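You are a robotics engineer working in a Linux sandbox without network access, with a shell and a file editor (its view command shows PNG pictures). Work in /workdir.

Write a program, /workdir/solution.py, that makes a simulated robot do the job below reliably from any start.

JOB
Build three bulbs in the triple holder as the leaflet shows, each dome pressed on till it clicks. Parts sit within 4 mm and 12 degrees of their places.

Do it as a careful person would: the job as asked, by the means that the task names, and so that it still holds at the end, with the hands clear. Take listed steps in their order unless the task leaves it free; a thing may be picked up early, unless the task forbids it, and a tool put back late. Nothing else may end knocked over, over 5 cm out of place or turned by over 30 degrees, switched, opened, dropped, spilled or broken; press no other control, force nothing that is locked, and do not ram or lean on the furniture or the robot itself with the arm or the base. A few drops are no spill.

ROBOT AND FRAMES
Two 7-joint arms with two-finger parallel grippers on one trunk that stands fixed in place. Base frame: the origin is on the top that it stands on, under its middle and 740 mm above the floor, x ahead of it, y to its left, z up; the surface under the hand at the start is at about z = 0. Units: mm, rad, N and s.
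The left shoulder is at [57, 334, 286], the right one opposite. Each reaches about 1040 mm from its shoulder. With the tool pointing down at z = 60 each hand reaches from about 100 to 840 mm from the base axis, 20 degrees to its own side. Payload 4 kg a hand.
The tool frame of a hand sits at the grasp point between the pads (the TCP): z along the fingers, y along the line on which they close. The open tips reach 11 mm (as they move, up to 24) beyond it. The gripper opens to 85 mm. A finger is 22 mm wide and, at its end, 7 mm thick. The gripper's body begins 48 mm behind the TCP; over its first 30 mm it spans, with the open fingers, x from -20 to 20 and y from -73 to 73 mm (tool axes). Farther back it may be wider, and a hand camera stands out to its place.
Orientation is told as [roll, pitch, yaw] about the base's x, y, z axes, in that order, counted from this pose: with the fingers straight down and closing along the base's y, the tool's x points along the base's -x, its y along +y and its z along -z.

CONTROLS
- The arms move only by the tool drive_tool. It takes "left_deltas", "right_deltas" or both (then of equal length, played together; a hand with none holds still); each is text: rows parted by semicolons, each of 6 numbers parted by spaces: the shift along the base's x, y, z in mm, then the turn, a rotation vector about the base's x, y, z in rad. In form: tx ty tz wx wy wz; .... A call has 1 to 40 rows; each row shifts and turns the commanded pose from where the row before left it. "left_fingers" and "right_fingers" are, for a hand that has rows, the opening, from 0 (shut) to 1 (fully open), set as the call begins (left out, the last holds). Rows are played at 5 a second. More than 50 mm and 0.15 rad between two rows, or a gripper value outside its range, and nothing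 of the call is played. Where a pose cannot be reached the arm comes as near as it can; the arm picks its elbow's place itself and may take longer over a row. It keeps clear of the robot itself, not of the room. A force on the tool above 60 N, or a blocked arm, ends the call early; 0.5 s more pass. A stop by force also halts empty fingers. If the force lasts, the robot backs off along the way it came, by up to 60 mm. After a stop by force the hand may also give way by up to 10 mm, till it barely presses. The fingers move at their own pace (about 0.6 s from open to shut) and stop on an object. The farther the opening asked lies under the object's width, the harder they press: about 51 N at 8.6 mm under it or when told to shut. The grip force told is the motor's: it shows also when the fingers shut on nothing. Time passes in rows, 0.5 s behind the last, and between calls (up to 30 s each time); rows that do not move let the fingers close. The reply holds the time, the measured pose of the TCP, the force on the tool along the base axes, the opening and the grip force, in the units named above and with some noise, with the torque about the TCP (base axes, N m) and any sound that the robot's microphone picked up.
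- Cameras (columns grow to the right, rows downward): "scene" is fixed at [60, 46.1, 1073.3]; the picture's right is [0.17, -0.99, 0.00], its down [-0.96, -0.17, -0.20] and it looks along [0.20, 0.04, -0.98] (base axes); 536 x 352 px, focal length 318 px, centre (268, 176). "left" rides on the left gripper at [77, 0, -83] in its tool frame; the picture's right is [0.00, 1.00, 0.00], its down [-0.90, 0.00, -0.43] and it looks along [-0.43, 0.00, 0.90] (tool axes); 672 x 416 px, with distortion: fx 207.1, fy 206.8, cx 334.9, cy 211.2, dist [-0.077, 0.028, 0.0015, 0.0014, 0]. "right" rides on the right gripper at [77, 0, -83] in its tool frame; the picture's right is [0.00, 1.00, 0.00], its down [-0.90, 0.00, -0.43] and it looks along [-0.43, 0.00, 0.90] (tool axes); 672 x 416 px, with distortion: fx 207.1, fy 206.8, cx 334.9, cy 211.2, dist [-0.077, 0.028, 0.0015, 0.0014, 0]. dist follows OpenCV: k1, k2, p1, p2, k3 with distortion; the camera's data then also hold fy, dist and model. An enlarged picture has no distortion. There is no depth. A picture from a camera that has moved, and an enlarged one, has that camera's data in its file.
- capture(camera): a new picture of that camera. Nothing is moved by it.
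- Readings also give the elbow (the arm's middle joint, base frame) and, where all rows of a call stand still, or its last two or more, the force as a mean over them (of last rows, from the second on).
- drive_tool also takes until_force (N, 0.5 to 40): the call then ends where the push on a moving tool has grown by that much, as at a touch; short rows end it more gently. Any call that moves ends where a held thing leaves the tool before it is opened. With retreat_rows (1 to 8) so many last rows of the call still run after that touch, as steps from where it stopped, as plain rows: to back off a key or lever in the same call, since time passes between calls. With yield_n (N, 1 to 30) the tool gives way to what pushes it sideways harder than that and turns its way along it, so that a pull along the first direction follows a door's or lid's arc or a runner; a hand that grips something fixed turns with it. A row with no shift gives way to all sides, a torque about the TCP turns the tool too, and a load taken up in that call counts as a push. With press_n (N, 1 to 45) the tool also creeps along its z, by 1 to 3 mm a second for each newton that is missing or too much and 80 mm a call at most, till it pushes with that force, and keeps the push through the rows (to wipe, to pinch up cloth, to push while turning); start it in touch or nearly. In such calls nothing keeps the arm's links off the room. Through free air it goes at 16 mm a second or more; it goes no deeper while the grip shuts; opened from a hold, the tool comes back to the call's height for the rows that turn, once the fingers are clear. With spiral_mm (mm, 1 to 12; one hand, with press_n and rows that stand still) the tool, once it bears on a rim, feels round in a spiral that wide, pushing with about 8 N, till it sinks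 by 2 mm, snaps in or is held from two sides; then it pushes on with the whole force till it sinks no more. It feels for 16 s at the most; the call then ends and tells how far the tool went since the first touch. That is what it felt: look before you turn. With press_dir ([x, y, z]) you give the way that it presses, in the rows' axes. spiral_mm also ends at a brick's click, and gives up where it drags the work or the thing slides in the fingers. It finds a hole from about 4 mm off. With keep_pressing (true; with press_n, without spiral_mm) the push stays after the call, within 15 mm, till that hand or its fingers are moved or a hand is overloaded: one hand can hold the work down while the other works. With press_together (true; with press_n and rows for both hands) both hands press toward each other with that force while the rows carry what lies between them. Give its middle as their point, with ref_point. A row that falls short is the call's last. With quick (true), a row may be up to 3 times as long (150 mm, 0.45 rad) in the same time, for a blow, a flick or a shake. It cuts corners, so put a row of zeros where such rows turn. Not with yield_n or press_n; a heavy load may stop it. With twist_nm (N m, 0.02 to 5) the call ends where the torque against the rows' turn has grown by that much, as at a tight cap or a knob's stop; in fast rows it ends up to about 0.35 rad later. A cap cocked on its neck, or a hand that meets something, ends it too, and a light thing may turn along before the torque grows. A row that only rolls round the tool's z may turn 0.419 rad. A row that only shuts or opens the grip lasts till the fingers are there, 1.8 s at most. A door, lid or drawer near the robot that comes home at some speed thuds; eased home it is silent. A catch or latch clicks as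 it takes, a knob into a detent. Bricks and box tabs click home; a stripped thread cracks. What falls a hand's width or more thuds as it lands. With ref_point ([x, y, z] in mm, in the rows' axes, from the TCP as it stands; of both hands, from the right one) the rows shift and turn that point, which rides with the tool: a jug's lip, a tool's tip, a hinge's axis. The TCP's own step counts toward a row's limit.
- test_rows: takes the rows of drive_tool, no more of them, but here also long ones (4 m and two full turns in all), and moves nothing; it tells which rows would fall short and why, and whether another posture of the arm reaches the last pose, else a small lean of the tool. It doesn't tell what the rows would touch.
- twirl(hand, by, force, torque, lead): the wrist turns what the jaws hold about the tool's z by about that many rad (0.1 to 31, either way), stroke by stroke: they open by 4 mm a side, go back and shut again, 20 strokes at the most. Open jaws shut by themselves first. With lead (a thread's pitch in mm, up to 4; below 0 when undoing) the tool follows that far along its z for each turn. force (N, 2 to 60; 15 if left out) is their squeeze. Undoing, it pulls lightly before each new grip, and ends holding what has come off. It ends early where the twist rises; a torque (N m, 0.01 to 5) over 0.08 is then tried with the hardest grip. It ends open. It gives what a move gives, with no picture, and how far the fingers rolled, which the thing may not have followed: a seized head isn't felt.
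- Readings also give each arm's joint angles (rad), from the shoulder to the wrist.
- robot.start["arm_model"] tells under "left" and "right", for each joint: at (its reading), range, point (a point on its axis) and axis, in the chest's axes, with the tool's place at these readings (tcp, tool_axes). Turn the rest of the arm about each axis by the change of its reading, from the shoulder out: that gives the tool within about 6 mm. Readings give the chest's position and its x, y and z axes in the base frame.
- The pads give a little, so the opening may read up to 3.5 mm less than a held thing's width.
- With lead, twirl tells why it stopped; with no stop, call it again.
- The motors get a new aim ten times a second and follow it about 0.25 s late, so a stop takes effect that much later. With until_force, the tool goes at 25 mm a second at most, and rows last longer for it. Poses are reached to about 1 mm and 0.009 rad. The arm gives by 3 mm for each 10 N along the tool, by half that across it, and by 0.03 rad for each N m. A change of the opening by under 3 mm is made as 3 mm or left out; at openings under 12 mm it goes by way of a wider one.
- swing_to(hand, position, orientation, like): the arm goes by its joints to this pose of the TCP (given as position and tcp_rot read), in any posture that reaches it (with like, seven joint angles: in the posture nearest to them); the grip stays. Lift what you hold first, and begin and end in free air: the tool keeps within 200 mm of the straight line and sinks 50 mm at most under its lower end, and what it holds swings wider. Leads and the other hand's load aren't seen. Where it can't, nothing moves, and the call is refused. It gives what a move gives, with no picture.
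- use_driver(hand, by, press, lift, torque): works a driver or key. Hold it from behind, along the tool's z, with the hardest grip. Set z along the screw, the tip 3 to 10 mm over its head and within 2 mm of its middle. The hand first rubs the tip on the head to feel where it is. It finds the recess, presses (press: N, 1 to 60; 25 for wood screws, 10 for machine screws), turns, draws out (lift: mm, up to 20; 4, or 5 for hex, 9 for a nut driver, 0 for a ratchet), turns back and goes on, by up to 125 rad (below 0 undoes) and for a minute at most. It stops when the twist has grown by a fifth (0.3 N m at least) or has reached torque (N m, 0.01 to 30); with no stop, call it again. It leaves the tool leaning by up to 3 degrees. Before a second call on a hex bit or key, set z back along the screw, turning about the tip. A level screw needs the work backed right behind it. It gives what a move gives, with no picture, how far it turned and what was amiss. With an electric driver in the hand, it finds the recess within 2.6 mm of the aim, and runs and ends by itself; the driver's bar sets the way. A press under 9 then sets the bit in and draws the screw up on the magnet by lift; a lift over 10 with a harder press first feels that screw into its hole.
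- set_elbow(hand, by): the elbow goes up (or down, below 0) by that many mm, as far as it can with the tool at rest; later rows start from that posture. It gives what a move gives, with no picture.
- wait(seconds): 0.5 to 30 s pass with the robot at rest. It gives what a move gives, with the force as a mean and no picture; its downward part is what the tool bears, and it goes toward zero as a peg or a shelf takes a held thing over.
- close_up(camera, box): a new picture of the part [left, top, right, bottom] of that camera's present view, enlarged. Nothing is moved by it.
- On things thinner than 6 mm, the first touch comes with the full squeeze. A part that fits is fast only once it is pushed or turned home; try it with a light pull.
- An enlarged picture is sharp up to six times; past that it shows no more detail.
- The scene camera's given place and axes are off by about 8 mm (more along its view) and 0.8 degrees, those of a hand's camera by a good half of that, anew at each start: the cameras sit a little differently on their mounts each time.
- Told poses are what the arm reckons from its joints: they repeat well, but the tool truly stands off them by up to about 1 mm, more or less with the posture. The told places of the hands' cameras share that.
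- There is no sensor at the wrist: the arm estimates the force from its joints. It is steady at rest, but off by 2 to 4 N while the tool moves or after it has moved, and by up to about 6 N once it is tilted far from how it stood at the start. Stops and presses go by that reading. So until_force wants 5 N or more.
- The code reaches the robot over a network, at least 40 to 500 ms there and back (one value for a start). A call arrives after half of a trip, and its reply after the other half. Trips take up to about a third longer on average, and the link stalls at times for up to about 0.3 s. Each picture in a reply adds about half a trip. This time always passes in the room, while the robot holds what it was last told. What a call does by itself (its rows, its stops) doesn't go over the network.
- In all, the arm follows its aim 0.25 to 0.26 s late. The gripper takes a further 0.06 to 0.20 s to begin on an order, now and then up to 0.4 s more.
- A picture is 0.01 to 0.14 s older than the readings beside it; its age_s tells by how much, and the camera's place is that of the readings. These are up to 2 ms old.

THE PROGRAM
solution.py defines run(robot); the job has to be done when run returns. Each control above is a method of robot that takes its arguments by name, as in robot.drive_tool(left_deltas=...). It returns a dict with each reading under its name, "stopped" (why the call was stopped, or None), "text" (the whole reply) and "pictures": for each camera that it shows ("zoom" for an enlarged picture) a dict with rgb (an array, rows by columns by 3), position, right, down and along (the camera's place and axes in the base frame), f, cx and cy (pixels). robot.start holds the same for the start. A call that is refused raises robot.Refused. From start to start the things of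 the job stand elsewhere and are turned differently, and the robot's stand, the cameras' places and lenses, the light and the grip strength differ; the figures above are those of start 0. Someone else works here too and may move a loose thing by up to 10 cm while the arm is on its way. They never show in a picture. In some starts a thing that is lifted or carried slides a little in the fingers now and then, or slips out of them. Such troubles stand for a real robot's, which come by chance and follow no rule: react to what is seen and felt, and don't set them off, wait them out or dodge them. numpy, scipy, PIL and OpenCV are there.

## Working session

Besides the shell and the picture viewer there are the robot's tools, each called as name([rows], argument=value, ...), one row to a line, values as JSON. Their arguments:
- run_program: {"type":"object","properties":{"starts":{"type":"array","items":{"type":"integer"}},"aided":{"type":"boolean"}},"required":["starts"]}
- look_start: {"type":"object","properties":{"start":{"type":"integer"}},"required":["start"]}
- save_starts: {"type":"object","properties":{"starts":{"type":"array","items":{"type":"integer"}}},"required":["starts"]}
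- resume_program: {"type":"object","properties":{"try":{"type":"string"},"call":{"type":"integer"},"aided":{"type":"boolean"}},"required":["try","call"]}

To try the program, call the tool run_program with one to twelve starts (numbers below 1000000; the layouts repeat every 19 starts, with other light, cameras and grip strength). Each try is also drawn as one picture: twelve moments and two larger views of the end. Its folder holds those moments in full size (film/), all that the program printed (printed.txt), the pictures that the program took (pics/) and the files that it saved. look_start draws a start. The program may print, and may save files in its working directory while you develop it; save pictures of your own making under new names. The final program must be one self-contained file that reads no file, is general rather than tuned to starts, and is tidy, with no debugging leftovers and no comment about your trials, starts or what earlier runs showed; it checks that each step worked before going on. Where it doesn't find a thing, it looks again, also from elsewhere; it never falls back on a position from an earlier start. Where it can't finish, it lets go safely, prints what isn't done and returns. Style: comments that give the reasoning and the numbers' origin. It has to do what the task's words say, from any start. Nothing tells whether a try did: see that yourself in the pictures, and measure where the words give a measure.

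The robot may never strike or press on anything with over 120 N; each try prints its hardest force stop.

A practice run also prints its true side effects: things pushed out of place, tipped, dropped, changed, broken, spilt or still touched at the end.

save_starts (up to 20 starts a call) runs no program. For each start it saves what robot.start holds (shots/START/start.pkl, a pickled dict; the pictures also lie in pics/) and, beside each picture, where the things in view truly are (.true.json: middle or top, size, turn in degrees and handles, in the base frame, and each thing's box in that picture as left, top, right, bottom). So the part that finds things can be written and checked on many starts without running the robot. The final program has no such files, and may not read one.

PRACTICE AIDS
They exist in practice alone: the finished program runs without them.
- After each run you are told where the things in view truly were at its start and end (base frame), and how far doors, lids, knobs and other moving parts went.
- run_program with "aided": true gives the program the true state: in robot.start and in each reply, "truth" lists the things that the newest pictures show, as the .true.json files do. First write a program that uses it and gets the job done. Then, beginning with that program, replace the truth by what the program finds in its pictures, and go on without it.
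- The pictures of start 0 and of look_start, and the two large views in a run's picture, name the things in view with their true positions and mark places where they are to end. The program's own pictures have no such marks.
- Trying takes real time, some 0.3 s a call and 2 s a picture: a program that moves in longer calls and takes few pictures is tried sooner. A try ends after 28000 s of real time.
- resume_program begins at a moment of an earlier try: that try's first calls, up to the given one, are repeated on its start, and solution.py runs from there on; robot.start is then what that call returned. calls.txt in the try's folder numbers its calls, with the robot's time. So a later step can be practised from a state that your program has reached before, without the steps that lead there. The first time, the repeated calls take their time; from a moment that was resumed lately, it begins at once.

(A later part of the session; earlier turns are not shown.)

```bash
cd /workdir && cat src/a_geom.py src/b_view.py src/c_fit.py
```

```text
"""Build three LED bulbs in the triple holder, in the leaflet's order.

The hand cameras map the bench and are calibrated on the holder. Then the three housings,
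the three drivers, the three diode plates and the three domes go in, one by one: look at the
part, take it, measure it in the hand together with its seat, lower it till it touches, let
go and look at the result. Each dome is pressed on its crown till the click is heard.

Units are mm, rad and N. A pose is a 4 x 4 matrix in the base frame unless stated otherwise.
"""
import itertools
from collections import namedtuple
from dataclasses import dataclass
from functools import cached_property

import cv2
import numpy as np
from scipy.ndimage import gaussian_filter1d, map_coordinates
from scipy.spatial.transform import Rotation

DEG = np.pi / 180


class Trouble(Exception):
    """A step did not go as planned; the job looks again and tries anew."""


# ---------------------------------------------------------------------------------------------
# Geometry
# ---------------------------------------------------------------------------------------------

def shift(x=0.0, y=0.0, z=0.0):
    pose = np.eye(4)
    pose[:3, 3] = x, y, z
    return pose


def turn(x=0.0, y=0.0, z=0.0):
    """The pose that turns by a rotation vector."""
    pose = np.eye(4)
    pose[:3, :3] = cv2.Rodrigues(np.array([x, y, z], float))[0]
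    return pose


def turn_between(start, end):
    """The rotation vector, in base axes, that takes one pose's axes to the other's."""
    return Rotation.from_matrix(end[:3, :3] @ start[:3, :3].T).as_rotvec()


def apply(pose, points):
    return np.asarray(points, float) @ pose[:3, :3].T + pose[:3, 3]


def wrap(angle, period=2 * np.pi):
    return (angle + period / 2) % period - period / 2


def bearing(vector):
    return np.arctan2(vector[1], vector[0])


def apart(a, b):
    """The distance between two points as seen from above."""
    return np.hypot(a[0] - b[0], a[1] - b[1])


def ring(radius, z, count=32):
    angles = np.arange(count) * 2 * np.pi / count
    return np.c_[radius * np.cos(angles), radius * np.sin(angles), np.full(count, float(z))]


def lathe(*profile):
    """The points of a round body, from (radius, z) pairs."""
    return np.vstack([ring(radius, z) for radius, z in profile])


def frame(x0, x1, y0, y1, z):
    """The corners of a level rectangle and the middles of its sides."""
    x, y = (x0 + x1) / 2, (y0 + y1) / 2
    return np.c_[[x0, x, x1, x1, x1, x, x0, x0], [y0, y0, y0, y, y1, y1, y1, y], np.full(8, z)]


def block(half_x, half_y, *heights):
    return np.vstack([frame(-half_x, half_x, -half_y, half_y, float(z)) for z in heights])


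def loft(first, last, count):
    """Loops of points, evenly spaced from one loop to another."""
    return np.vstack([first + (last - first) * t for t in np.linspace(0, 1, count)])


# ---------------------------------------------------------------------------------------------
# The hand
# ---------------------------------------------------------------------------------------------

FULL_GAP = 85.0
CAMERA = np.array([77.0, 0.0, -83.0])   # in the tool frame
DOWN = np.diag([1.0, -1.0, -1.0, 1.0])  # fingers down, camera toward the base's x


def tool_pose(point, heading, lean=0.0):
    """The tool at a point, its camera toward `heading`, its body leaning from the camera."""
    return shift(*point) @ turn(z=heading) @ turn(y=-lean) @ DOWN


def tip_reach(gap):
    """How far the fingertips stand beyond the TCP: they swing on links of 57 mm."""
    return np.sqrt(57.15 ** 2 - (gap / 2 - 5.35) ** 2) - 32.4


def finger_pieces(gap):
    """The fingers and the palm as convex pieces, in the tool frame."""
    tip, pad = tip_reach(gap), gap / 2
    # A finger is 22 x 7 at its end, 14 thick from 7 behind it, and 38 long; its links then
    # spread out to the knuckles.
    end, back, root = (frame(-11, 11, pad, pad + thick, tip - behind)
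                       for thick, behind in ((7, 0), (14, 7), (15, 38)))
    finger = np.vstack([end, loft(back, root, 4)])
    links = loft(frame(-14, 14, pad, pad + 26, tip - 40), frame(-20, 20, 10, 76, -75), 4)
    links = np.vstack([links, frame(-20, 20, 10, 76, -105)])
    palm = loft(frame(-25, 25, -35, 35, -48), frame(-38, 38, -38, 38, -110), 4)
    return [finger, links, finger * [1, -1, 1], links * [1, -1, 1], palm]


def hand_points(gap):
    """Points all over the hand, its camera and the wrist, in the tool frame."""
    wrist = loft(ring(47, -115, 12), ring(47, -355, 12), 9)
    camera = loft(frame(55, 104, -24, 24, -62), frame(40, 104, -24, 24, -125), 4)
    housing = loft(frame(30, 80, -48, 48, -150), frame(30, 80, -48, 48, -195), 2)
    return np.vstack(finger_pieces(gap) + [wrist, camera, housing])


# ---------------------------------------------------------------------------------------------
# Pictures
# ---------------------------------------------------------------------------------------------

TABLE_HUE = np.array([0.36, -0.11])  # log(G/R) and log(R/B) of the green top in neutral light


def hues(rgb):
    """log(G/R) and log(R/B): unlike brightness they stay put in the hand's shadow."""
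    logs = np.log(rgb + 5)
    return np.stack([logs[..., 1] - logs[..., 0], logs[..., 0] - logs[..., 2]], -1)


def colour_cast(picture):
    """A camera's colour cast, from how it shows the green top."""
    rgb = cv2.GaussianBlur(picture["rgb"].astype(np.float32), (0, 0), 1)
    hue = hues(rgb)
    green = (hue[..., 0] > 0.22) & (rgb[..., 1] > 50)
    return np.median(hue[green], 0) - TABLE_HUE if green.sum() > 2000 else np.zeros(2)


def ramp(value, low, high):
    return np.clip((value - low) / (high - low), 0, 1)


def sample(field, uv):
    return map_coordinates(field, [uv[..., 1], uv[..., 0]], order=1, mode="nearest")


class View:
    """A picture of a hand camera, with its colours sorted and the robot masked out."""

    def __init__(self, picture, arm):
        self.picture, self.arm, self.tool = picture, arm, arm.pose
        self.rgb = picture["rgb"].astype(np.float32)
        smooth = cv2.GaussianBlur(self.rgb, (0, 0), 0.7)
        hue = hues(smooth) - arm.cast
        green, warm = hue[..., 0], hue[..., 1]
        self.light = smooth.mean(-1)
        # Each ramp lies midway between two materials, as (green, warm): white (0, 0.05),
        # top (0.36, -0.11), wood (-0.25, 0.6), yellow (-0.15, 1.4), red (-1.0, 1.2).
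        self.green = ramp(green, 0.10, 0.26) * ramp(self.light, 12, 24)
        self.wood = ramp(warm, 0.25, 0.45) * ramp(-green, 0.05, 0.15)
        self.white = (ramp(green, 0.28, 0.08) * ramp(warm, 0.5, 0.2) * ramp(-green, 0.25, 0.1)
                      * ramp(self.light, 25, 55))
        # Wood in deep shadow is as warm as yellow is, so the darker a pixel, the more it must show.
        self.yellow = ramp(green + warm - 9 / (self.light + 1), 0.3, 0.65) * ramp(green, 0.3, 0.15)
        self.red = ramp(-green, 0.2, 0.6)
        # Bright for wood, dark for the top and the sockets, and linear, so edges stay in place.
        self.ruddy = (self.rgb[..., 0] - 0.6 * self.rgb[..., 1]) / 40
        self.fingers = self.cover([apply(self.tool, piece) for piece in finger_pieces(arm.gap)], grow=2)
        self.robot = self.fingers | self.cover(arm.link.robot_pieces(arm), grow=2)

    @cached_property
    def cheeks(self):
        """The yellow, filled in over the grey core that parts a driver's two cheeks."""
        middle = self.hit(np.array(self.light.shape[::-1]) / 2, 30)
        width = max(int(9 * self.scale(middle)) | 1, 3)
        joined = cv2.morphologyEx((self.yellow > 0.3).astype(np.uint8), cv2.MORPH_CLOSE, np.ones((width, width)))
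        filled = np.zeros(joined.shape, np.float32)
        for contour in cv2.findContours(joined, cv2.RETR_EXTERNAL, cv2.CHAIN_APPROX_SIMPLE)[0]:
            left, top, across, down = cv2.boundingRect(contour)
            if max(across, down) < 4 * width:
                peak = self.yellow[top:top + down, left:left + across].max()
                cv2.fillConvexPoly(filled, cv2.convexHull(contour), float(peak))
        return filled

    def camera(self, fix=None):
        """The camera's place and axes; `fix` is its shift and turn on the mount."""
        fix = self.arm.fix if fix is None else fix
        axes = np.array([self.picture[name] for name in ("right", "down", "along")])
        return self.picture["position"] + fix[:3] @ axes, turn(*fix[3:6])[:3, :3] @ axes

    def depth(self, points):
        place, axes = self.camera()
        return (np.asarray(points, float) - place) @ axes[2]

    def scale(self, point):
        """Pixels to the millimetre at a point."""
        return self.picture["f"] / max(self.depth(point), 20)

    def pixels(self, points, fix=None):
        picture = self.picture
        place, axes = self.camera(fix)
        local = (np.asarray(points, float) - place) @ axes.T
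        # Points beside or behind the lens are kept far outside the picture, on their side.
        depth = np.maximum(local[..., 2], np.hypot(local[..., 0], local[..., 1]) / 3 + 1e-6)
        x, y = local[..., 0] / depth, local[..., 1] / depth
        if "dist" in picture:
            k1, k2, p1, p2, _ = picture["dist"]
            r2 = x * x + y * y
            gain = 1 + k1 * r2 + k2 * r2 * r2
            x, y = (x * gain + 2 * p1 * x * y + p2 * (r2 + 2 * x * x),
                    y * gain + 2 * p2 * x * y + p1 * (r2 + 2 * y * y))
        # The centre is counted from the picture's corner, array indices from a pixel's middle.
        return np.stack([picture["f"] * x + picture["cx"] - 0.5,
                         picture.get("fy", picture["f"]) * y + picture["cy"] - 0.5], -1)

    def hit(self, uv, z):
        """Where the ray through a pixel meets the level z."""
        picture = self.picture
        lens = np.array([[picture["f"], 0, picture["cx"] - 0.5],
                         [0, picture.get("fy", picture["f"]), picture["cy"] - 0.5], [0, 0, 1]])
        flat = cv2.undistortPoints(np.array([[uv]], float), lens,
                                   np.asarray(picture.get("dist", np.zeros(5)), float))[0, 0]
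        place, axes = self.camera()
        ray = np.r_[flat, 1] @ axes
        return place + ray * (z - place[2]) / min(ray[2], -1e-3)

    def steepness(self, points):
        """The cosine of the angle between the sight line to a point and the vertical."""
        sight = self.camera()[0] - np.asarray(points, float)
        return sight[..., 2] / np.linalg.norm(sight, axis=-1)

    def cover(self, pieces, grow=0):
        """The mask of the pixels that these convex pieces take up."""
        mask = np.zeros(self.light.shape, np.uint8)
        for piece in pieces:
            front = piece[self.depth(piece) > 5]
            if len(front) > 2:
                cv2.fillConvexPoly(mask, cv2.convexHull(self.pixels(front).round().astype(np.int32)), 1)
        return cv2.dilate(mask, np.ones((2 * grow + 1,) * 2, np.uint8)) > 0

    def shows(self, uv, hidden=None):
        """Which of these pixels lie in the picture and are not masked."""
        height, width = self.light.shape
        u, v = uv[..., 0].round().astype(int), uv[..., 1].round().astype(int)
        within = (u > 1) & (u < width - 2) & (v > 1) & (v < height - 2)
        hidden = self.robot if hidden is None else hidden
        return within & ~hidden[v.clip(0, height - 1), u.clip(0, width - 1)]


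# ---------------------------------------------------------------------------------------------
# Fitting outlines to pictures
# ---------------------------------------------------------------------------------------------

# The outline of a convex set of points. Crossing it outward, the view's `field` falls (sign 1)
# or rises (-1); without a field any step in colour will do. It does not show behind the pieces
# in `behind`, nor outside the piece `within`.
Edge = namedtuple("Edge", "points field sign behind within", defaults=(None, 1, (), None))


def hull_of(uv):
    """Indices of the convex hull, in the order that puts its outside on the right."""
    return cv2.convexHull(uv.astype(np.float32), returnPoints=False)[:, 0]


def depth_inside(piece_uv, uv):
    """How many pixels each of `uv` lies inside the hull of `piece_uv`."""
    corners = piece_uv[hull_of(piece_uv)]
    sides = np.roll(corners, -1, 0) - corners
    inward = np.c_[-sides[:, 1], sides[:, 0]] / np.maximum(np.hypot(*sides.T), 1e-9)[:, None]
    return (uv @ inward.T - (corners * inward).sum(1)).min(1)


def trace(edge, project, count=64):
    """Points evenly spread over the part of an outline that the thing itself does not hide,
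    with their outward normals in the picture."""
    uv = project(edge.points)
    loop = hull_of(uv)
    loop = np.r_[loop, loop[0]]
    sides = np.diff(uv[loop], axis=0)
    lengths = np.maximum(np.hypot(*sides.T), 1e-9)
    ends = np.cumsum(lengths)
    along = (np.arange(count) + 0.5) / count * ends[-1]
    side = np.searchsorted(ends, along)
    rest = ((ends[side] - along) / lengths[side])[:, None]
    points = edge.points[loop[side]] * rest + edge.points[loop[side + 1]] * (1 - rest)
    normals = np.c_[sides[side, 1], -sides[side, 0]] / lengths[side, None]
    keep = np.ones(count, bool)
    for piece in edge.behind:
        keep &= depth_inside(project(piece), project(points)) < -1.5
    if edge.within is not None:
        keep &= depth_inside(project(edge.within), project(points)) > 2
    return points[keep], normals[keep]


def find_steps(view, edge, uv, normals, reach):
    """Search along the normals for the edge: how far out it lies, and whether it was found."""
    offsets = np.arange(-reach - 2, reach + 2.1, 0.5)
    places = uv[:, None] + offsets[:, None] * normals[:, None]

    def slope(field, blur):
        return 2 * gaussian_filter1d(sample(field, places), 2 * blur, axis=1, order=1, mode="nearest")

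    # The step in colour tells just where an edge is; the field tells whether it is the right one.
    strength = np.sqrt(sum(slope(view.rgb[..., channel], 0.8) ** 2 for channel in range(3)))
    if edge.field:
        strength *= ramp(-edge.sign * slope(getattr(view, edge.field), 1.5), 0.02, 0.15)
    best = strength[:, 4:-4].argmax(1) + 4
    before, peak, after = (strength[np.arange(len(uv)), best + step] for step in (-1, 0, 1))
    between = 0.25 * (before - after) / np.minimum(before - 2 * peak + after, -1e-6)
    return offsets[best] + between.clip(-0.5, 0.5), (peak > 2.5) & (peak >= before) & (peak >= after)


def fit(views, edges, place, start, spread, reaches, hidden=None):
    """Fit parameters so that the edges lie on those in the pictures.

    `place(x)` gives the thing's pose and the camera's fix (None to leave it); `spread` tells how
    far each parameter may be from its start. The search narrows through `reaches` (mm).
    Returns the parameters and the share of the outline in view that was found.
    """
    start, spread = np.array(start, float), np.array(spread, float)
    x, share = start.copy(), 0.0

    def projector(view, x):
        pose, fix = place(x)
        return lambda points: view.pixels(apply(pose, points), fix)

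    for reach in reaches:
        marks, in_view = [], 0
        for view in views:
            project = projector(view, x)
            for edge in edges:
                points, normals = trace(edge, project)
                shown = view.shows(project(points), hidden(view) if hidden else None)
                if shown.sum() < 3:
                    continue
                points, normals, uv = points[shown], normals[shown], project(points[shown])
                scale = view.scale(apply(place(x)[0], points.mean(0)))
                offsets, found = find_steps(view, edge, uv, normals, max(reach * scale, 1.5))
                marks.append((view, points[found], normals[found],
                              (uv + offsets[:, None] * normals)[found], scale))
                in_view += len(points)
        if sum(len(mark[1]) for mark in marks) < 8:
            return x, 0.0

        def misses(x):
            """In pixels."""
            return np.concatenate([((projector(view, x)(points) - found) * normals).sum(1)
                                   for view, points, normals, found, _ in marks])

        scales = np.concatenate([np.full(len(mark[1]), mark[4]) for mark in marks])
        # An edge is good to 0.4 pixels and the shapes to 0.15 mm; neighbouring marks share
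        # their error, so four count as one.
        noise = np.hypot(0.4, 0.15 * scales)
        tolerance = np.maximum(2 * noise, reach * scales / 2)
        for _ in range(4):
            miss = misses(x)
            slopes = np.stack([(misses(x + step) - miss) / 1e-4 for step in np.eye(len(x)) * 1e-4], 1)
            weights = 1 / (1 + (miss / tolerance) ** 2) ** 2 / (4 * noise ** 2)
            x = x - np.linalg.solve((slopes.T * weights) @ slopes + np.diag(spread ** -2),
                                    (slopes.T * weights) @ miss + (x - start) / spread ** 2)
        share = (np.abs(misses(x)) < 3 * noise).sum() / in_view
    return x, share


def contrast(view, edge, pose, shifts, hidden):
    """For each shift in the picture, how well an outline parts its field from the rest."""
    def project(points):
        return view.pixels(apply(pose, points))

    points, normals = trace(edge, project, 40)
    uv = project(points) + shifts[:, None]
    step = normals * max(1.2, 1.1 * view.scale(pose[:3, 3]))
    field, shown = getattr(view, edge.field), view.shows(uv, hidden)
    # An outline that is mostly hidden proves little.
    return (((sample(field, uv - step) - sample(field, uv + step)) * shown).sum(1)
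            / np.maximum(shown.sum(1), 28))
```

```bash
cd /workdir && cat src/c_parts.py
```

```text
# ---------------------------------------------------------------------------------------------
# The parts
# ---------------------------------------------------------------------------------------------

# Shapes as measured on the parts, each from the middle of its foot when upright. A housing's
# pins and its pocket's long side lie along its x, and so does a driver's long side.
HOUSING_CAP = lathe((11, 0), (11, 20))
HOUSING_NECK = lathe((12.2, 20), (17, 36))
HOUSING_CUP = lathe((17, 36), (27.1, 57.5), (27.1, 64))
HOUSING_LIP = lathe((23.5, 64), (23.3, 70.3))
HOUSING_RIM = lathe((27.15, 58.8), (27.15, 64), (23.2, 70.3))
HOUSING_SHELL = np.vstack([ring(11.5, 20), HOUSING_RIM])
HOUSING_BODY = np.vstack([HOUSING_CAP, HOUSING_CUP, ring(22, 47), ring(23.3, 70.3)])
HOUSING_SIDES = [Edge(HOUSING_CAP, behind=[HOUSING_NECK, HOUSING_CUP]),
                 Edge(HOUSING_NECK, behind=[HOUSING_CAP, HOUSING_CUP]),
                 Edge(HOUSING_CUP, "white", behind=[HOUSING_NECK, HOUSING_LIP]),
                 Edge(HOUSING_LIP, "white", behind=[HOUSING_CUP])]
BORE = ring(18.5, 66)
POCKET = [Edge(block(8.75, 5.77, 39.5), within=BORE), Edge(block(12.3, 9.6, 44.6), within=BORE)]
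DRIVER_BLOCK = block(6.9, 5, 25.3, 36.8)  # two yellow cheeks
DRIVER_CORE = block(7.3, 3, 28.2, 38)
DRIVER_WAIST = block(4.5, 5, 9, 26)
DRIVER_FOOT = block(6.3, 4.9, 0.8, 8)
PLATE_DISC = lathe((21, 0), (21, 2))
PLATE_FACE = ring(20.9, 2.6)  # the disc's upper edge is sharper than its lower one
PLATE_POST = lathe((6.1, 2.6), (6.1, 16), (5.3, 16.6))
PLATE_TIP = ring(4.45, 16.7)
DOME_SHELL = lathe((27, 0), *((27 * np.cos(a), 9.5 + 23 * np.sin(a)) for a in np.arange(0, 90, 9) * DEG))


@dataclass(eq=False)
class Kind:
    name: str
    body: np.ndarray
    edge: Edge       # the outline by which it is found
    belly: float     # the height of that outline's middle
    rests: tuple     # the turns in which it can lie on the top, upright first
    rights: tuple    # tilts in degrees from which it falls back upright
    marks: list      # the outlines that show while it is held
    pinch: float     # the height at which the pads take it
    bite: float      # how far the fingertips go on below that
    width: float     # between the pads
    grip: float      # the opening to ask for
    keyed: bool      # whether its turn matters in the holder
    home: float      # the height of its foot in the finished bulb
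    seat: float      # the same when it is let go
    top: float       # the height of the bulb with this part in


HOUSING = Kind("housing", HOUSING_BODY, Edge(HOUSING_SHELL, "white"), belly=58,
               rests=(turn(), turn(y=74 * DEG), turn(y=np.pi)), rights=(0,),
               marks=[Edge(HOUSING_RIM), Edge(BORE, within=ring(22, 70.3)),
                      Edge(HOUSING_CAP, behind=[HOUSING_SHELL])],
               pinch=61, bite=13.5, width=54, grip=0, keyed=True, home=24, seat=24, top=94.5)
# A driver is held by its very end: fingers that go deep into a housing wedge in it. It is let
# go with its foot 6 mm inside the pocket.
DRIVER = Kind("driver", block(8, 5, 0, 13, 26, 38), Edge(DRIVER_BLOCK, "cheeks"), belly=32,
              rests=(turn(), turn(x=np.pi / 2), turn(y=np.pi / 2)), rights=(0,),
              marks=[Edge(DRIVER_CORE), Edge(DRIVER_BLOCK, "cheeks", behind=[DRIVER_CORE]),
                     Edge(DRIVER_FOOT, "red", behind=[DRIVER_WAIST, DRIVER_BLOCK])],
              pinch=33, bite=3.75, width=10, grip=0, keyed=True, home=50, seat=57, top=94.5)
PLATE = Kind("diode plate", np.vstack([PLATE_DISC, PLATE_POST]),
             Edge(PLATE_FACE, "white", behind=[lathe((5, 3), (5, 15))]), belly=2,
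             rests=(turn(), turn(y=137 * DEG), turn(y=np.pi)), rights=(0, 30, 55),
             marks=[Edge(PLATE_FACE, behind=[PLATE_POST]), Edge(PLATE_POST), Edge(PLATE_TIP)],
             pinch=14, bite=9.75, width=12, grip=0, keyed=False, home=90, seat=90, top=106)
# A dome is thin: it gets about two thirds of the full grip.
DOME = Kind("dome", DOME_SHELL, Edge(DOME_SHELL, "white"), belly=11,
            rests=(turn(), turn(y=np.pi)), rights=(0, 30, 50), marks=[Edge(DOME_SHELL)],
            pinch=10, bite=7, width=54, grip=48.5, keyed=False, home=88, seat=90, top=121)
KINDS = (HOUSING, DRIVER, PLATE, DOME)


class Part:
    """A loose part, where it was last seen."""

    def __init__(self, kind, pose, score=1.0):
        self.kind, self.pose = kind, pose
        self.score = score      # how well it matched the picture
        self.trust = 0.0        # the same, weighed by how good the view was
        self.oriented = kind is not HOUSING  # a housing's turn shows only from above
        self.tries = 0          # how often the hand has set out for it
        self.lean = 0.0         # of the hand that took it

    @property
    def middle(self):
        return apply(self.pose, [0, 0, self.kind.belly])

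    @property
    def points(self):
        return apply(self.pose, self.kind.body)

    @property
    def upright(self):
        return self.pose[2, 2] > 0.97

    def solid(self):
        top = self.points[:, 2].max()
        if abs(self.pose[2, 2]) > 0.97:
            radius = np.hypot(self.kind.body[:, 0], self.kind.body[:, 1]).max()
            return Solid(*self.pose[:2, 3], 0, 0, 0, radius, top)
        (x, y), (length, width), angle = cv2.minAreaRect(self.points[:, :2].astype(np.float32))
        return Solid(x, y, angle * DEG, length / 2, width / 2, 0, top)

    def gone_from(self, view):
        """Whether a picture shows the bare top where the part should be, or shows its place so
        well that it would be found there anew."""
        steepness = view.steepness(self.middle)
        if steepness > 0.95 and view.scale(self.middle) > 2 and view.shows(view.pixels(self.points)).all():
            return True
        uv = view.pixels(self.middle + np.vstack([ring(2, 0, 4), ring(6, 0, 6)]))
        return steepness > 0.5 and view.shows(uv).all() and sample(view.green, uv).min() > 0.7

    def headings(self):
        """The hand's headings to try; the first meets the part squarely."""
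        along = self.pose[:2, 0] if abs(self.pose[2, 2]) > 0.97 else self.pose[:2, 2]
        steps = np.arange(0, 360, 15) * DEG
        if self.kind is HOUSING and abs(self.pose[2, 2]) < 0.97:
            # Taken more askew than this, its cone would squirt out of the fingers.
            steps = steps[np.abs(np.sin(steps)) < 0.6]
        return bearing(along) + steps

    def grasp(self, heading, lean):
        """The tool's pose for taking the part, and the part's width between the pads there."""
        kind, points = self.kind, self.points
        # An overturned plate has to be taken by its rim; a standing one by its post, over the disc.
        point = self.middle if kind is PLATE and not self.upright else apply(self.pose, [0, 0, kind.pinch])
        floor = points[:, 2].min() + (4 if kind is PLATE and self.upright else 1.5)
        # The more a finger leans, the nearer to its lower corner it has to take a low thing.
        corner = 11 * np.clip(lean / (45 * DEG), -1, 1)
        point[2] = max(point[2] - kind.bite, floor + (11 - abs(corner)) * abs(np.sin(lean)))
        x, y, z = apply(turn(z=-heading), points - point).T
        between = y[(np.abs(x) < 12) & (z > 0)]
        width = np.ptp(between)
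        return (tool_pose(point, heading, lean) @ shift(corner, width / 2 - between.max(), -tip_reach(width)),
                width)

    def level(self):
        """For a part posed in the tool frame, the hand's lean that sets it upright."""
        return np.arctan2(self.pose[0, 2], -self.pose[2, 2])


def refine(view, kind, pose, hidden, reaches=(4, 2, 1)):
    """The pose of a part on the top, fitted in place and yaw, and the share of its outline found."""
    middle = shift(*apply(pose, [0, 0, kind.belly]))

    def place(x):
        return shift(x[0], x[1]) @ middle @ turn(z=x[2]) @ np.linalg.inv(middle) @ pose, None

    round_about = kind is not DRIVER and abs(pose[2, 2]) > 0.99
    edges = HOUSING_SIDES if kind is HOUSING and not round_about else [kind.edge]
    x, share = fit([view], edges, place, [0, 0, 0], [6, 6, 1e-6 if round_about else 0.3],
                   reaches, lambda _: hidden)
    return place(x)[0], share


def turn_to_pocket(view, pose):
    """An upright housing's pose, turned as its pocket shows, or None where that is not clear."""
    offsets = np.linspace(-1.5, 1.5, 13) * view.scale(pose[:3, 3] + [0, 0, 42])
    shade = np.log(view.light + 5)

    def strength(yaw):
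        def project(points):
            return view.pixels(apply(pose @ turn(z=yaw), points))

        total = 0.0
        for edge in POCKET:
            points, normals = trace(edge, project, 48)
            across = sample(shade, project(points)[:, None] + offsets[:, None] * normals[:, None])
            # A sharp step counts, a shadow's slow one does not: hence the second difference.
            bends = np.abs(across[:, 4:] - 2 * across[:, 2:-2] + across[:, :-4])
            total += np.minimum(bends[:, 2:-2].max(1), 0.15).sum()
        return total

    yaws = np.arange(0, 180, 3) * DEG
    strengths = np.array([strength(yaw) for yaw in yaws])
    best = yaws[strengths.argmax()]
    if strengths.max() < 1.15 * strengths[np.abs(wrap(yaws - best, np.pi)) > 30 * DEG].max():
        return None
    x, _ = fit([view], POCKET, lambda x: (shift(x[0], x[1]) @ pose @ turn(z=x[2]), None),
               [0, 0, best], [0.5, 0.5, 0.05], (0.8, 0.6))
    return pose @ turn(z=x[2])


def measure_held(view, held):
    """A held part's pose in the tool frame, and the share of its outline found. Between the
    pads it can only slide, and tilt about the line on which they close."""
    pinch = shift(*apply(held.pose, [0, 0, held.kind.pinch]))

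    def moved(x):
        return shift(*x[:3]) @ pinch @ turn(y=x[3]) @ np.linalg.inv(pinch) @ held.pose

    # A dome is thin, and the grip makes it oval.
    squeeze = np.diag([1, view.arm.gap / DOME.width if held.kind is DOME else 1, 1, 1])

    def attempt(start, spread, reaches):
        return fit([view], held.kind.marks, lambda x: (view.tool @ squeeze @ moved(x), None),
                   start, spread, reaches, lambda _: view.fingers)

    x, share = max((attempt([across, 0, 0, tilt], [3, 1, 3, 0.03], (3, 2, 1, 0.6))
                    for across, tilt in itertools.product((0, -4, 4, -8, 8), (0, -0.2, 0.2))),
                   key=lambda result: result[1] - 0.015 * np.abs(result[0] * [1, 1, 1, 30]).sum())
    # One picture tells depth to about 0.5 mm (of the narrow driver to 1.2) and tilt to 0.02 rad.
    # Unless they have clearly changed, they are better known from when the part was taken.
    if abs(x[2]) < (3.5 if held.kind is DRIVER else 1.5) and abs(x[3]) < 0.06:
        x, share = attempt([x[0], x[1], 0, 0], [1, 1, 0.1, 0.002], (2, 1, 0.6))
    return moved(x), share


def is_home(view, kind, axis):
    """Whether a picture from above shows a part in its place in the socket with this axis."""
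    home = axis @ shift(z=kind.home)
    edges = kind.marks if kind is PLATE else [kind.edge]
    x, share = fit([view], edges, lambda x: (home @ shift(*x[:3]) @ turn(z=x[3]), None),
                   [0, 0, 0, 0], [1, 1, 2, 0.05], (2, 1, 0.6))
    if kind is PLATE and diodes(view, home) < 0.5:
        return False
    return share > 0.6 and np.hypot(x[0], x[1]) < 2.5 and abs(x[2]) < 2.5


def diodes(view, pose):
    """From 0 to 1, how clearly a plate's ring of yellow diodes shows."""
    uv = view.pixels(apply(pose, ring(15.5, 2, 48)))
    return ramp(np.percentile(sample(view.yellow + view.wood, uv), 80), 0.02, 0.2)


def inner_match(view, kind, pose):
    """From 0 to 1, how well what lies inside an outline suits that part lying that way."""
    def look(field, points):
        return sample(field, view.pixels(apply(pose, points)))

    if kind is DRIVER:
        # The red foot shows unless the yellow block is in front of it.
        foot = view.pixels(apply(pose, DRIVER_FOOT * [0.6, 0.6, 1]))
        open_ = depth_inside(view.pixels(apply(pose, DRIVER_BLOCK)), foot) < -1
        return 0.5 + 0.5 * ramp(sample(view.red, foot[open_]).mean(), 0.05, 0.4) if open_.mean() > 0.6 else 0.85
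    bright = np.percentile(look(view.light, kind.edge.points * [0.8, 0.8, 1]), 80)
    if kind is PLATE:
        leds = diodes(view, pose)
        if pose[2, 2] < 0:
            return 0.85 * (1 - leds) * ramp(look(view.light, ring(8, 0)).min() / bright, 0.4, 0.7)
        return max(leds, ramp(look(view.light, lathe((5, 10), (5, 15))).min() / bright, 0.75, 0.5))
    if kind is DOME:
        # A dome is plain, unless the edge of a shadow runs across it.
        plain = ramp(np.percentile(look(view.light, lathe((4, 16), (12, 16))), 10) / bright, 0.45, 0.7)
        return max(plain, 0.45) * (1.0 if pose[2, 2] > 0 else 0.85)
    if pose[2, 2] < 0:
        return 0.85 * ramp(np.percentile(look(view.white * view.light, ring(8, 0)), 30) / bright, 0.8, 0.5)
    if pose[2, 2] < 0.9:
        return 0.9
    return ramp(np.percentile(look(view.light, lathe((6, 68), (14, 68))), 20) / bright, 0.85, 0.65)


def identify(view, room, seed, kinds, hidden):
    """The part, of these kinds and however it lies, that best explains the picture at a pixel."""
    steps = np.arange(-3, 4)
    grid = np.stack(np.meshgrid(steps, steps), -1).reshape(-1, 2)
    # From afar a driver is a speck, and of the other parts only a lying housing looks different.
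    coarse = view.scale(view.hit(seed, 20)) < 1.2
    if coarse and kinds == (DRIVER,):
        on_wood = room.ground(view.hit(seed, HOLDER[2]))
        return Part(DRIVER, shift(*view.hit(seed, DRIVER.belly) - [0, 0, DRIVER.belly]), 0.3 if on_wood else 0.6)
    best = None
    for kind in kinds:
        for rest in kind.rests[:2 if kind is HOUSING else 1] if coarse else kind.rests:
            round_about = kind is not DRIVER and abs(rest[2, 2]) > 0.99
            belly = apply(rest, [0, 0, kind.belly])
            height = belly[2] - apply(rest, kind.body)[:, 2].min()
            height += room.ground(view.hit(seed, height + HOLDER[2]))

            def posed(uv, yaw):
                return shift(*view.hit(uv, height)) @ turn(z=yaw) @ shift(*-belly) @ rest

            shifts = grid * view.scale(view.hit(seed, height)) * (0.8 if kind is DRIVER else 2.0)
            guesses = []
            for yaw in [0.0] if round_about else np.arange(0, 360, 20) * DEG:
                scores = contrast(view, kind.edge, posed(seed, yaw), shifts, hidden)
                pose = posed(seed + shifts[scores.argmax()], yaw)
                guesses.append((scores.max() * (inner_match(view, kind, pose) if kind is DRIVER else 1), pose))
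            score, pose = max(guesses, key=lambda guess: guess[0])
            if score < (0.12 if best is None else 0.4 * best.score):
                continue
            pose, _ = refine(view, kind, pose, hidden, (3, 1.5))
            score = contrast(view, kind.edge, pose, np.zeros((1, 2)), hidden)[0] * inner_match(view, kind, pose)
            if best is None or score > best.score:
                best = Part(kind, pose, score)
    return best


def seeds(view, room, hidden):
    """Pixels that may be the middle of a part, with the kinds that it could be."""
    white = ((view.white > 0.5) & ~hidden).astype(np.uint8)
    # A post, a bore and the diodes are holes in the white.
    contours, _ = cv2.findContours(white, cv2.RETR_EXTERNAL, cv2.CHAIN_APPROX_SIMPLE)
    cv2.drawContours(white, contours, -1, 1, -1)
    radius = cv2.distanceTransform(white, cv2.DIST_L2, 5)
    taken = np.zeros_like(white)
    for _ in range(40):
        v, u = np.unravel_index(radius.argmax(), radius.shape)
        size = float(radius[v, u])
        if size < 2.5:
            break
        cv2.circle(radius, (int(u), int(v)), int(1.4 * size) + 1, 0, -1)
        if 8 < size / view.scale(view.hit((u, v), 20)) < 45:
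            cv2.circle(taken, (int(u), int(v)), int(1.3 * size) + 1, 1, -1)
            yield np.array([u, v], float), (HOUSING, PLATE, DOME)
    # A faint yellow will do on the green, but not on wood; yellow within white is a plate's diodes.
    wooden = view.cover([solid_points(board) for board in room.boards], grow=3)
    yellow = (view.cheeks > np.where(wooden, 0.85, 0.25)) & ~hidden & (taken & white == 0)
    _, _, stats, middles = cv2.connectedComponentsWithStats(yellow.astype(np.uint8))
    for area, middle in zip(stats[1:, cv2.CC_STAT_AREA], middles[1:]):
        if area > 3 and 30 < area / view.scale(view.hit(middle, 30)) ** 2 < 900:
            yield middle, (DRIVER,)


def scan(view, room):
    """All the loose parts that a picture shows."""
    hidden = view.robot | view.cover(room.fixture_pieces(), grow=2)
    found = []
    for seed, kinds in seeds(view, room, hidden):
        place = view.hit(seed, 20)
        if view.steepness(place) < 0.55 or room.inset(place) < 0:
            continue
        part = identify(view, room, seed, kinds, hidden)
        if part is None or part.score <= 0.3 or room.inset(part.middle) < 20:
            continue
        # A part that is half hidden is easily taken for another.
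        if view.shows(view.pixels(apply(part.pose, part.kind.edge.points)), hidden).mean() > 0.7:
            part.trust = part.score * view.steepness(part.middle) ** 2 * np.sqrt(view.scale(part.middle))
            found.append(part)
    return found
```

```bash
cd /workdir && cat src/d_room.py; cat tmp/dry.py; cat dev/dbg.py; cat tmp/lg.sh
```

```text
# ---------------------------------------------------------------------------------------------
# The room
# ---------------------------------------------------------------------------------------------

# An upright obstacle: a rectangle of half sizes (a, b) with a rounded margin, from bottom to
# top. Its half size b shrinks by `taper` for each mm of height.
Solid = namedtuple("Solid", "x y yaw a b margin top bottom taper", defaults=(0.0, 0.0))

SHOULDERS = {"left": np.array([60.0, 330.0, 285.6]), "right": np.array([60.0, -330.0, 285.6])}
BASES = [Solid(x, y, 0, 0, 0, 50, 340) for x, y, _ in SHOULDERS.values()]
# The scene camera's mast: its foot, the bracket on it, and the pole that leans back from there.
MAST = [Solid(0, 0, 0, 0, 0, 48, 200), Solid(-20, 0, 0, 70, 22, 4, 220, 60),
        Solid(-100, 0, 0, 50, 0, 30, 900, 100)]
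# The leaflet is folded like a roof; the boards are given as half length, half width, height.
LEAFLET = (210.0, 96.5, 265.0)
HOLDER = (134.65, 39.7, 18.0)
SPARE_BOARDS = ((120.0, 35.0, 22.0), (95.0, 28.0, 18.0))
PITCH = 90.0  # between the holder's sockets


def solid_points(solid):
    """Points whose hull holds a solid."""
    loops = [block(solid.a, solid.b - solid.taper * z, z)[::2, None] + ring(solid.margin, 0, 12)
             for z in np.linspace(solid.bottom, solid.top, 5)]
    return apply(shift(solid.x, solid.y) @ turn(z=solid.yaw), np.vstack(loops).reshape(-1, 3))


def holder_edges():
    """The outlines of the holder's top and of its three sockets, in its own frame."""
    board = block(*HOLDER)
    flanges, collars = ([lathe(*profile) + [x, 0, 0] for x in (-PITCH, 0, PITCH)]
                        for profile in (((23.9, 18), (23.9, 22)), ((17.6, 22), (17.6, 44))))
    sockets = [[Edge(flange, "ruddy", -1, [collar], board), Edge(collar, "ruddy", -1, [flange], board)]
               for flange, collar in zip(flanges, collars)]
    return Edge(board, "ruddy", 1, flanges + collars), sockets


def distance_to(solids, points):
    """The least distance from any of the points to any of the solids; below zero inside."""
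    least = np.inf
    for solid in solids:
        near = points[points[:, 2] < solid.top + 40]
        if not len(near):
            continue
        x, y, z = near[:, 0] - solid.x, near[:, 1] - solid.y, near[:, 2]
        cos, sin = np.cos(solid.yaw), np.sin(solid.yaw)
        u = np.abs(x * cos + y * sin) - solid.a
        v = np.abs(y * cos - x * sin) - solid.b + solid.taper * np.minimum(z, solid.top)
        level = np.hypot(u.clip(0), v.clip(0)) + np.minimum(np.maximum(u, v), 0) - solid.margin
        upright = np.maximum(z - solid.top, solid.bottom - z if solid.bottom else -np.inf)
        distance = np.hypot(level.clip(0), upright.clip(0)) + np.minimum(np.maximum(level, upright), 0)
        least = min(least, distance.min())
    return least


class Room:
    """What is known of the bench: its green top, the walls, the leaflet, boards and parts."""

    CELL = 4.0
    GRID = np.stack(np.meshgrid(np.arange(-300, 1100, CELL), np.arange(-1100, 900, CELL),
                                indexing="ij"), -1)
    # The bench stands in a corner: wherever its top ends ahead or to the right, a wall may rise.
    WALLWARD = np.array([[np.cos(a), np.sin(a)] for a in np.arange(-110, 56, 2.5) * DEG])

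    def __init__(self):
        self.green = np.zeros(self.GRID.shape[:2], bool)
        self.outline = None      # of the top, a convex polygon
        self.leaflet = None
        self.boards = []
        self.parts = []          # the loose parts
        self.built = [0.0] * 3   # the height of what stands in each socket
        self.holder = None

    def level(self, z):
        return np.dstack([self.GRID, np.full(self.GRID.shape[:2], z)])

    def add_floor(self, view):
        """Note where a picture shows the bare top."""
        points = self.level(0.0)
        uv = view.pixels(points)
        green = view.shows(uv) & (sample(view.green, uv) > 0.7) & (view.steepness(points) > 0.35)
        self.green |= cv2.morphologyEx(green.astype(np.uint8), cv2.MORPH_OPEN, np.ones((3, 3))) > 0
        # Green patches elsewhere in the room are small beside the top.
        _, labels, stats, _ = cv2.connectedComponentsWithStats(self.green.astype(np.uint8))
        large = 1 + np.flatnonzero(stats[1:, cv2.CC_STAT_AREA] * self.CELL ** 2 > 150 ** 2)
        if len(large):
            self.outline = cv2.convexHull(self.GRID[np.isin(labels, large)].astype(np.float32))

    def inset(self, point):
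        """How far a point lies inside the edge of the top."""
        return cv2.pointPolygonTest(self.outline, (float(point[0]), float(point[1])), True)

    def is_bare(self, point, radius):
        near = np.hypot(*(self.GRID - point[:2]).T).T < radius
        return self.green[near].all()

    def best_rectangle(self, field, pattern, reach):
        """The place, yaw and score at which `pattern(u, v)` matches a map best."""
        steps = np.arange(-round(reach / self.CELL), round(reach / self.CELL) + 1) * self.CELL
        x, y = np.meshgrid(steps, steps, indexing="ij")

        def match(yaw):
            weights = pattern(x * np.cos(yaw) + y * np.sin(yaw), y * np.cos(yaw) - x * np.sin(yaw))
            score = cv2.filter2D(field.astype(np.float32), -1, weights.astype(np.float32),
                                 borderType=cv2.BORDER_CONSTANT)
            cell = np.unravel_index(score.argmax(), score.shape)
            return float(score[cell]), *self.GRID[cell], yaw

        rough = max(match(yaw) for yaw in np.arange(-180, 180, 4) * DEG)
        return max(match(rough[3] + step) for step in np.arange(-3, 3.1, 1) * DEG)

    def find_leaflet(self):
        """The leaflet stands where the top was never seen, with the top showing before it."""
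        on_top = cv2.fillConvexPoly(np.zeros(self.green.shape, np.uint8), np.round(
            (self.outline[:, 0] - self.GRID[0, 0]) / self.CELL)[:, ::-1].astype(np.int32), 1)
        width, depth, height = LEAFLET

        def pattern(u, v):
            front = v + depth
            under = (abs(u) < width) & (front > 0) & (front < 50)
            behind = (abs(u) < width - 40) & (front > 50) & (v < depth)
            before = (abs(u) < width + 30) & (front > -30) & (front < 50) & ~under
            return (under / under.sum() + behind / behind.sum() - before / before.sum()) / 3

        score, x, y, yaw = self.best_rectangle(on_top * (1 - 2.0 * self.green), pattern, 270)
        if score > 0.7:
            self.leaflet = Solid(x, y, yaw, width, depth, 5, height + 5, 0, depth / (height + 5))
        return self.leaflet is not None

    def find_boards(self, views):
        """Find the holder and the two spare boards on a map of where the pictures show wood."""
        points = self.level(HOLDER[2] + 1)
        wood, weight = np.zeros(self.green.shape), np.full(self.green.shape, 1e-3)
        for view in views:
            uv = view.pixels(points)
            hidden = view.robot | view.cover([solid_points(self.leaflet)], grow=2) | (view.white > 0.7)
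            share = view.shows(uv, hidden) * view.steepness(points).clip(0) ** 6
            wood += share * sample(view.wood * ramp(view.ruddy, 0.7, 1.4), uv)
            weight += share
        wood /= weight
        self.boards = []
        for size in (HOLDER,) + SPARE_BOARDS:
            def pattern(u, v):
                board = (abs(u) < size[0]) & (abs(v) < size[1])
                around = (abs(u) < size[0] + 16) & (abs(v) < size[1] + 16) & ~board
                if size is not HOLDER:
                    return board / board.sum() - around / around.sum()
                sockets = board & (np.hypot(wrap(u, PITCH), v) < 22)
                board &= ~sockets
                return board / board.sum() - around / around.sum() - 0.7 * sockets / sockets.sum()

            score, x, y, yaw = self.best_rectangle(wood, pattern, 165)
            if score > 0.35:
                self.boards.append(Solid(x, y, yaw, size[0], size[1], 2, size[2]))
                local = apply(turn(z=-yaw), points - [x, y, 0])
                wood[(abs(local[..., 0]) < size[0] + 10) & (abs(local[..., 1]) < size[1] + 10)] = 0
                if size is HOLDER:
                    self.holder = shift(x, y) @ turn(z=yaw)
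            elif size is HOLDER:
                return False
        return True

    def ground(self, point):
        """The height of what a thing at this place rests on."""
        probe = np.array([[point[0], point[1], 0.0]])
        return max([board.top for board in self.boards if distance_to([board], probe) < -4], default=0.0)

    def socket_solids(self):
        places = [apply(self.holder, [(index - 1) * PITCH, 0, 0]) for index in range(3)]
        # An empty socket is 44 high on a flange of radius 24; a bulb has a radius of 27.
        return [Solid(x, y, 0, 0, 0, 28 if top else 24, top or 44.0)
                for (x, y, _), top in zip(places, self.built)]

    def fixture_pieces(self):
        """Convex pieces over what could be taken for a loose part and is none."""
        return [solid_points(solid) for solid in [self.leaflet] + self.socket_solids()]

    def note_parts(self, views):
        """Bring the list of loose parts up to date with these pictures."""
        found = [part for view in views for part in scan(view, self)]
        kept = [part for part in self.parts if not any(part.gone_from(view) for view in views)]
        self.parts = []
        for part in sorted(found + kept, key=lambda part: -part.trust * (0.8 if part in kept else 1)):
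            # Two sightings this near are of one part: the better one counts.
            twins = [other for other in self.parts if apart(part.middle, other.middle)
                     < (20 if DRIVER in (part.kind, other.kind) else 36)]
            if twins:
                twins[0].tries = max(twins[0].tries, part.tries)
            else:
                self.parts.append(part)

    def parts_of(self, kind):
        """The loose parts of a kind, the surest first."""
        return [part for part in self.parts if part.kind is kind]

    def solids(self, without=None):
        """All obstacles but one: `without` is a part or a socket's number."""
        fixed = BASES + MAST + self.boards
        if self.leaflet is None:
            # Till the leaflet is found, it could stand anywhere.
            return fixed + [Solid(0, 0, 0, 2000, 2000, 0, LEAFLET[2] + 20)]
        sockets = self.socket_solids() if self.holder is not None else []
        return (fixed + [self.leaflet] + [solid for index, solid in enumerate(sockets) if index != without]
                + [part.solid() for part in self.parts if part is not without])

    def clearance(self, points, without=None, others=()):
        """How near these points come to anything in the room."""
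        # The walls are known to about 20 mm, from pictures that show their foot at a slant.
        walls = (self.outline[:, 0] @ self.WALLWARD.T).max(0) - 20
        # Things stand on the top and fingers come close to it, so it counts as a little lower.
        return min((walls - points[:, :2] @ self.WALLWARD.T).min(), points[:, 2].min() + 4,
                   distance_to(self.solids(without) + list(others), points))


exec(open('/workdir/tmp/off.py').read())
def world(s):
    room,Vs=survey(s); room.find_leaflet(); room.find_boards(Vs)
    job=Job.__new__(Job); job.room=room; job.link=Vs[-1].arm.link; job.arms=job.link.arms; job.filled=[0,0,0]; job.searches=0
    for a in job.arms: a.room=room; a.holder=room.holder; a.parked=False
    for name,x,y,yaw in truth(s):
        for k,n in NAME.items():
            if n==name: p=Part(KN[k],shift(x,y)@turn(z=yaw*DEG)); p.oriented=True; room.parts.append(p)
    return job
if __name__=='__main__':
  for s in map(int,sys.argv[1:]):
    job=world(s); room=job.room; out=[]; t=time.time()
    for kind in KINDS:
        while job.open_sockets(kind):
            job.search=lambda *k:None
            try: part,socket=job.next_pair(kind)
            except Trouble: out.append('MISSING'); job.filled=[KINDS.index(kind)+1]*3; break
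            pl=next(job.plans(part,socket),None); tag=f'{kind.name[:2]}'
            if pl is None: out.append(f'{tag}{part.middle[:2].round()}NONE')
            else:
                (arm,h,w,hh),tg=pl; lean=hh.lean
                out.append(f'{tag}:{arm.side[0]}'+('' if tg is not None else f'>stage{part.middle[:2].round()}l{lean/DEG:.0f}w{w:.0f}'))
                if tg is not None: socket=tg
            room.parts.remove(part); job.filled[socket]+=1; room.built[socket]=kind.top
    print(s,room.holder[:2,3].round(),round(bearing(room.holder[:2,0])/DEG),' '.join(out),round(time.time()-t),flush=True)


# ======== dev hooks ========
import pickle,time,functools,traceback
np.set_printoptions(precision=2,suppress=True,linewidth=200)
_S=dict(n=0,job=None,depth=0,t0=time.time())
def log(*a):
    j=_S['job']; t=j.link.readings['clock'] if j else 0
    open("log.txt","a").write(f"{t:7.1f} "+"  "*_S['depth']+" ".join(map(str,a))+"\n")
_print=print
def print(*a):
    log('PRINT',*a); _print(f"{_S['job'].link.readings['clock']:.0f}",*a)
def _d(x):
    if isinstance(x,Part): return f"<{x.kind.name} {x.middle.round(1)} yaw {np.degrees(bearing(x.pose[:2,0])):.0f} zz {x.pose[2,2]:.2f} s{x.score:.2f} t{x.trust:.2f} o{int(x.oriented)}>"
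    if isinstance(x,Pick): return f'Pick({x.arm.side} h{x.heading/DEG:.0f} l{x.held.lean/DEG:.0f} w{x.width:.1f})'
    if isinstance(x,Kind): return x.name
    if isinstance(x,Arm): return x.side
    if isinstance(x,View): return f"V{getattr(x,'n','?')}"
    if isinstance(x,np.ndarray):
        if x.shape==(4,4): return f"P{x[:3,3].round(2)}h{np.degrees(bearing(x[:2,0])):.1f}z{x[:3,2].round(3).tolist()}"
        return str(x.round(3).tolist()) if x.size<12 else f'arr{x.shape}'
    if isinstance(x,(list,tuple)): return '('+', '.join(_d(y) for y in x[:14])+')'
    if isinstance(x,(float,np.floating)): return f'{x:.2f}'
    if callable(x): return 'fn'
    return str(x)
def _wrap(f,name,skip=0,after=None):
    @functools.wraps(f)
    def g(*a,**k):
        log(name,*[_d(x) for x in a[skip:]]); _S['depth']+=1; t=time.process_time()
        try:
            r=f(*a,**k)
            if r is not None or after: log('->',_d(r),after(*a) if after else '',f'cpu{time.process_time()-t:.1f}')
            return r
        except Trouble as e:
            log('!!',e); raise
        finally: _S['depth']-=1
    return g
for _n in 'calibrate search inspect next_pair fetch take set_down find_seat insert lower press touch settle finish recover face'.split():
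    if hasattr(Job,_n): setattr(Job,_n,_wrap(getattr(Job,_n),_n,1,{'calibrate':lambda j,a:f'{a.fix[:3]} {np.degrees(a.fix[3:])} {_d(a.holder)}'}.get(_n)))
measure_held=_wrap(measure_held,'measure_held'); is_home=_wrap(is_home,'is_home'); turn_to_pocket=_wrap(turn_to_pocket,'pocket')
Room.note_parts=_wrap(Room.note_parts,'note_parts',1,lambda r,v:'\n'+'\n'.join(' '*20+_d(p) for p in r.parts if len(v)>1 or not getattr(p,'_seen',0) and not setattr(p,'_seen',1)))
_vi=View.__init__
def _vinit(self,picture,arm):
    _vi(self,picture,arm); self.n=_S['n']; _S['n']+=1
    pic={k:v for k,v in picture.items() if k!='rgb'}; pic['png']=cv2.imencode('.png',picture['rgb'][...,::-1])[1]
    r=arm.room
    pickle.dump(dict(picture=pic,side=arm.side,readings={k:v for k,v in arm.link.readings.items() if k not in('pictures','truth')},fix=arm.fix,cast=arm.cast,
        held=arm.held and (arm.held.kind.name,arm.held.pose),holder=arm.holder,
        room=dict(outline=r.outline,leaflet=r.leaflet and tuple(r.leaflet),boards=[tuple(b) for b in r.boards],holder=r.holder,built=list(r.built),parts=[(p.kind.name,p.pose) for p in r.parts])),open(f'v{self.n:03d}.pkl','wb'))
    log(f'V{self.n}',arm.side,'f',round(picture['f']))
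View.__init__=_vinit
_call=Link.call
def _lcall(self,control,**k):
    r=_call(self,control,**k); _S['calls']=_S.get('calls',0)+1
    side=k.get('hand') or ('left' if 'left_deltas' in k else 'right')
    log('.',control[:5],side[0],len(k.get(side+'_deltas','').split(';')),{a.replace(side+'_',''):round(b,2) for a,b in k.items() if isinstance(b,(int,float))} or '',r[side+'_position'],'F',r[side+'_ft_force'],'g',r[side+'_finger_gap'],'q3',r[side+'_joint angles'][2],'ez',round(r[side+'_elbow'][2]),r['stopped'] or '',r.get('heard') or '','REACH' if 'out of reach' in r['text'] else '')
    return r
Link.call=_lcall
_test=Arm.test
def _atest(self,legs):
    ok=_test(self,legs)
    if not ok: log('test failed',self.side,_d(legs[-1][1]))
    return ok
Arm.test=_atest
_ji=Job.__init__
def _jinit(self,robot):
    _ji(self,robot); _S['job']=self
Job.__init__=_jinit
_run=run
def run(robot):
    try: _run(robot)
    except Exception:
        log(traceback.format_exc()); raise
    finally: _print('filled',_S['job'].filled,'views',_S['n'],'calls',_S.get('calls'),'cpu',round(time.process_time()),'wall',round(time.time()-_S['t0']))
#!/bin/bash
# lg.sh RUN from to [width]: log between sim times
awk -v a=$2 -v b=$3 '{t=$1+0; if ($1 ~ /^[0-9]+\.[0-9]$/) cur=t} cur>=a && cur<=b' /workdir/runs/$1*/log.txt | sed -E 's/stopped in row ([0-9]+) \([a-z]+ hand\): the force on the tool changed.*told/TOUCH\1/; s/z\[0.0, 0.0, 1.0\]//g; s/  cpu0\.[0-9]//' | cut -c1-${4:-170}
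```

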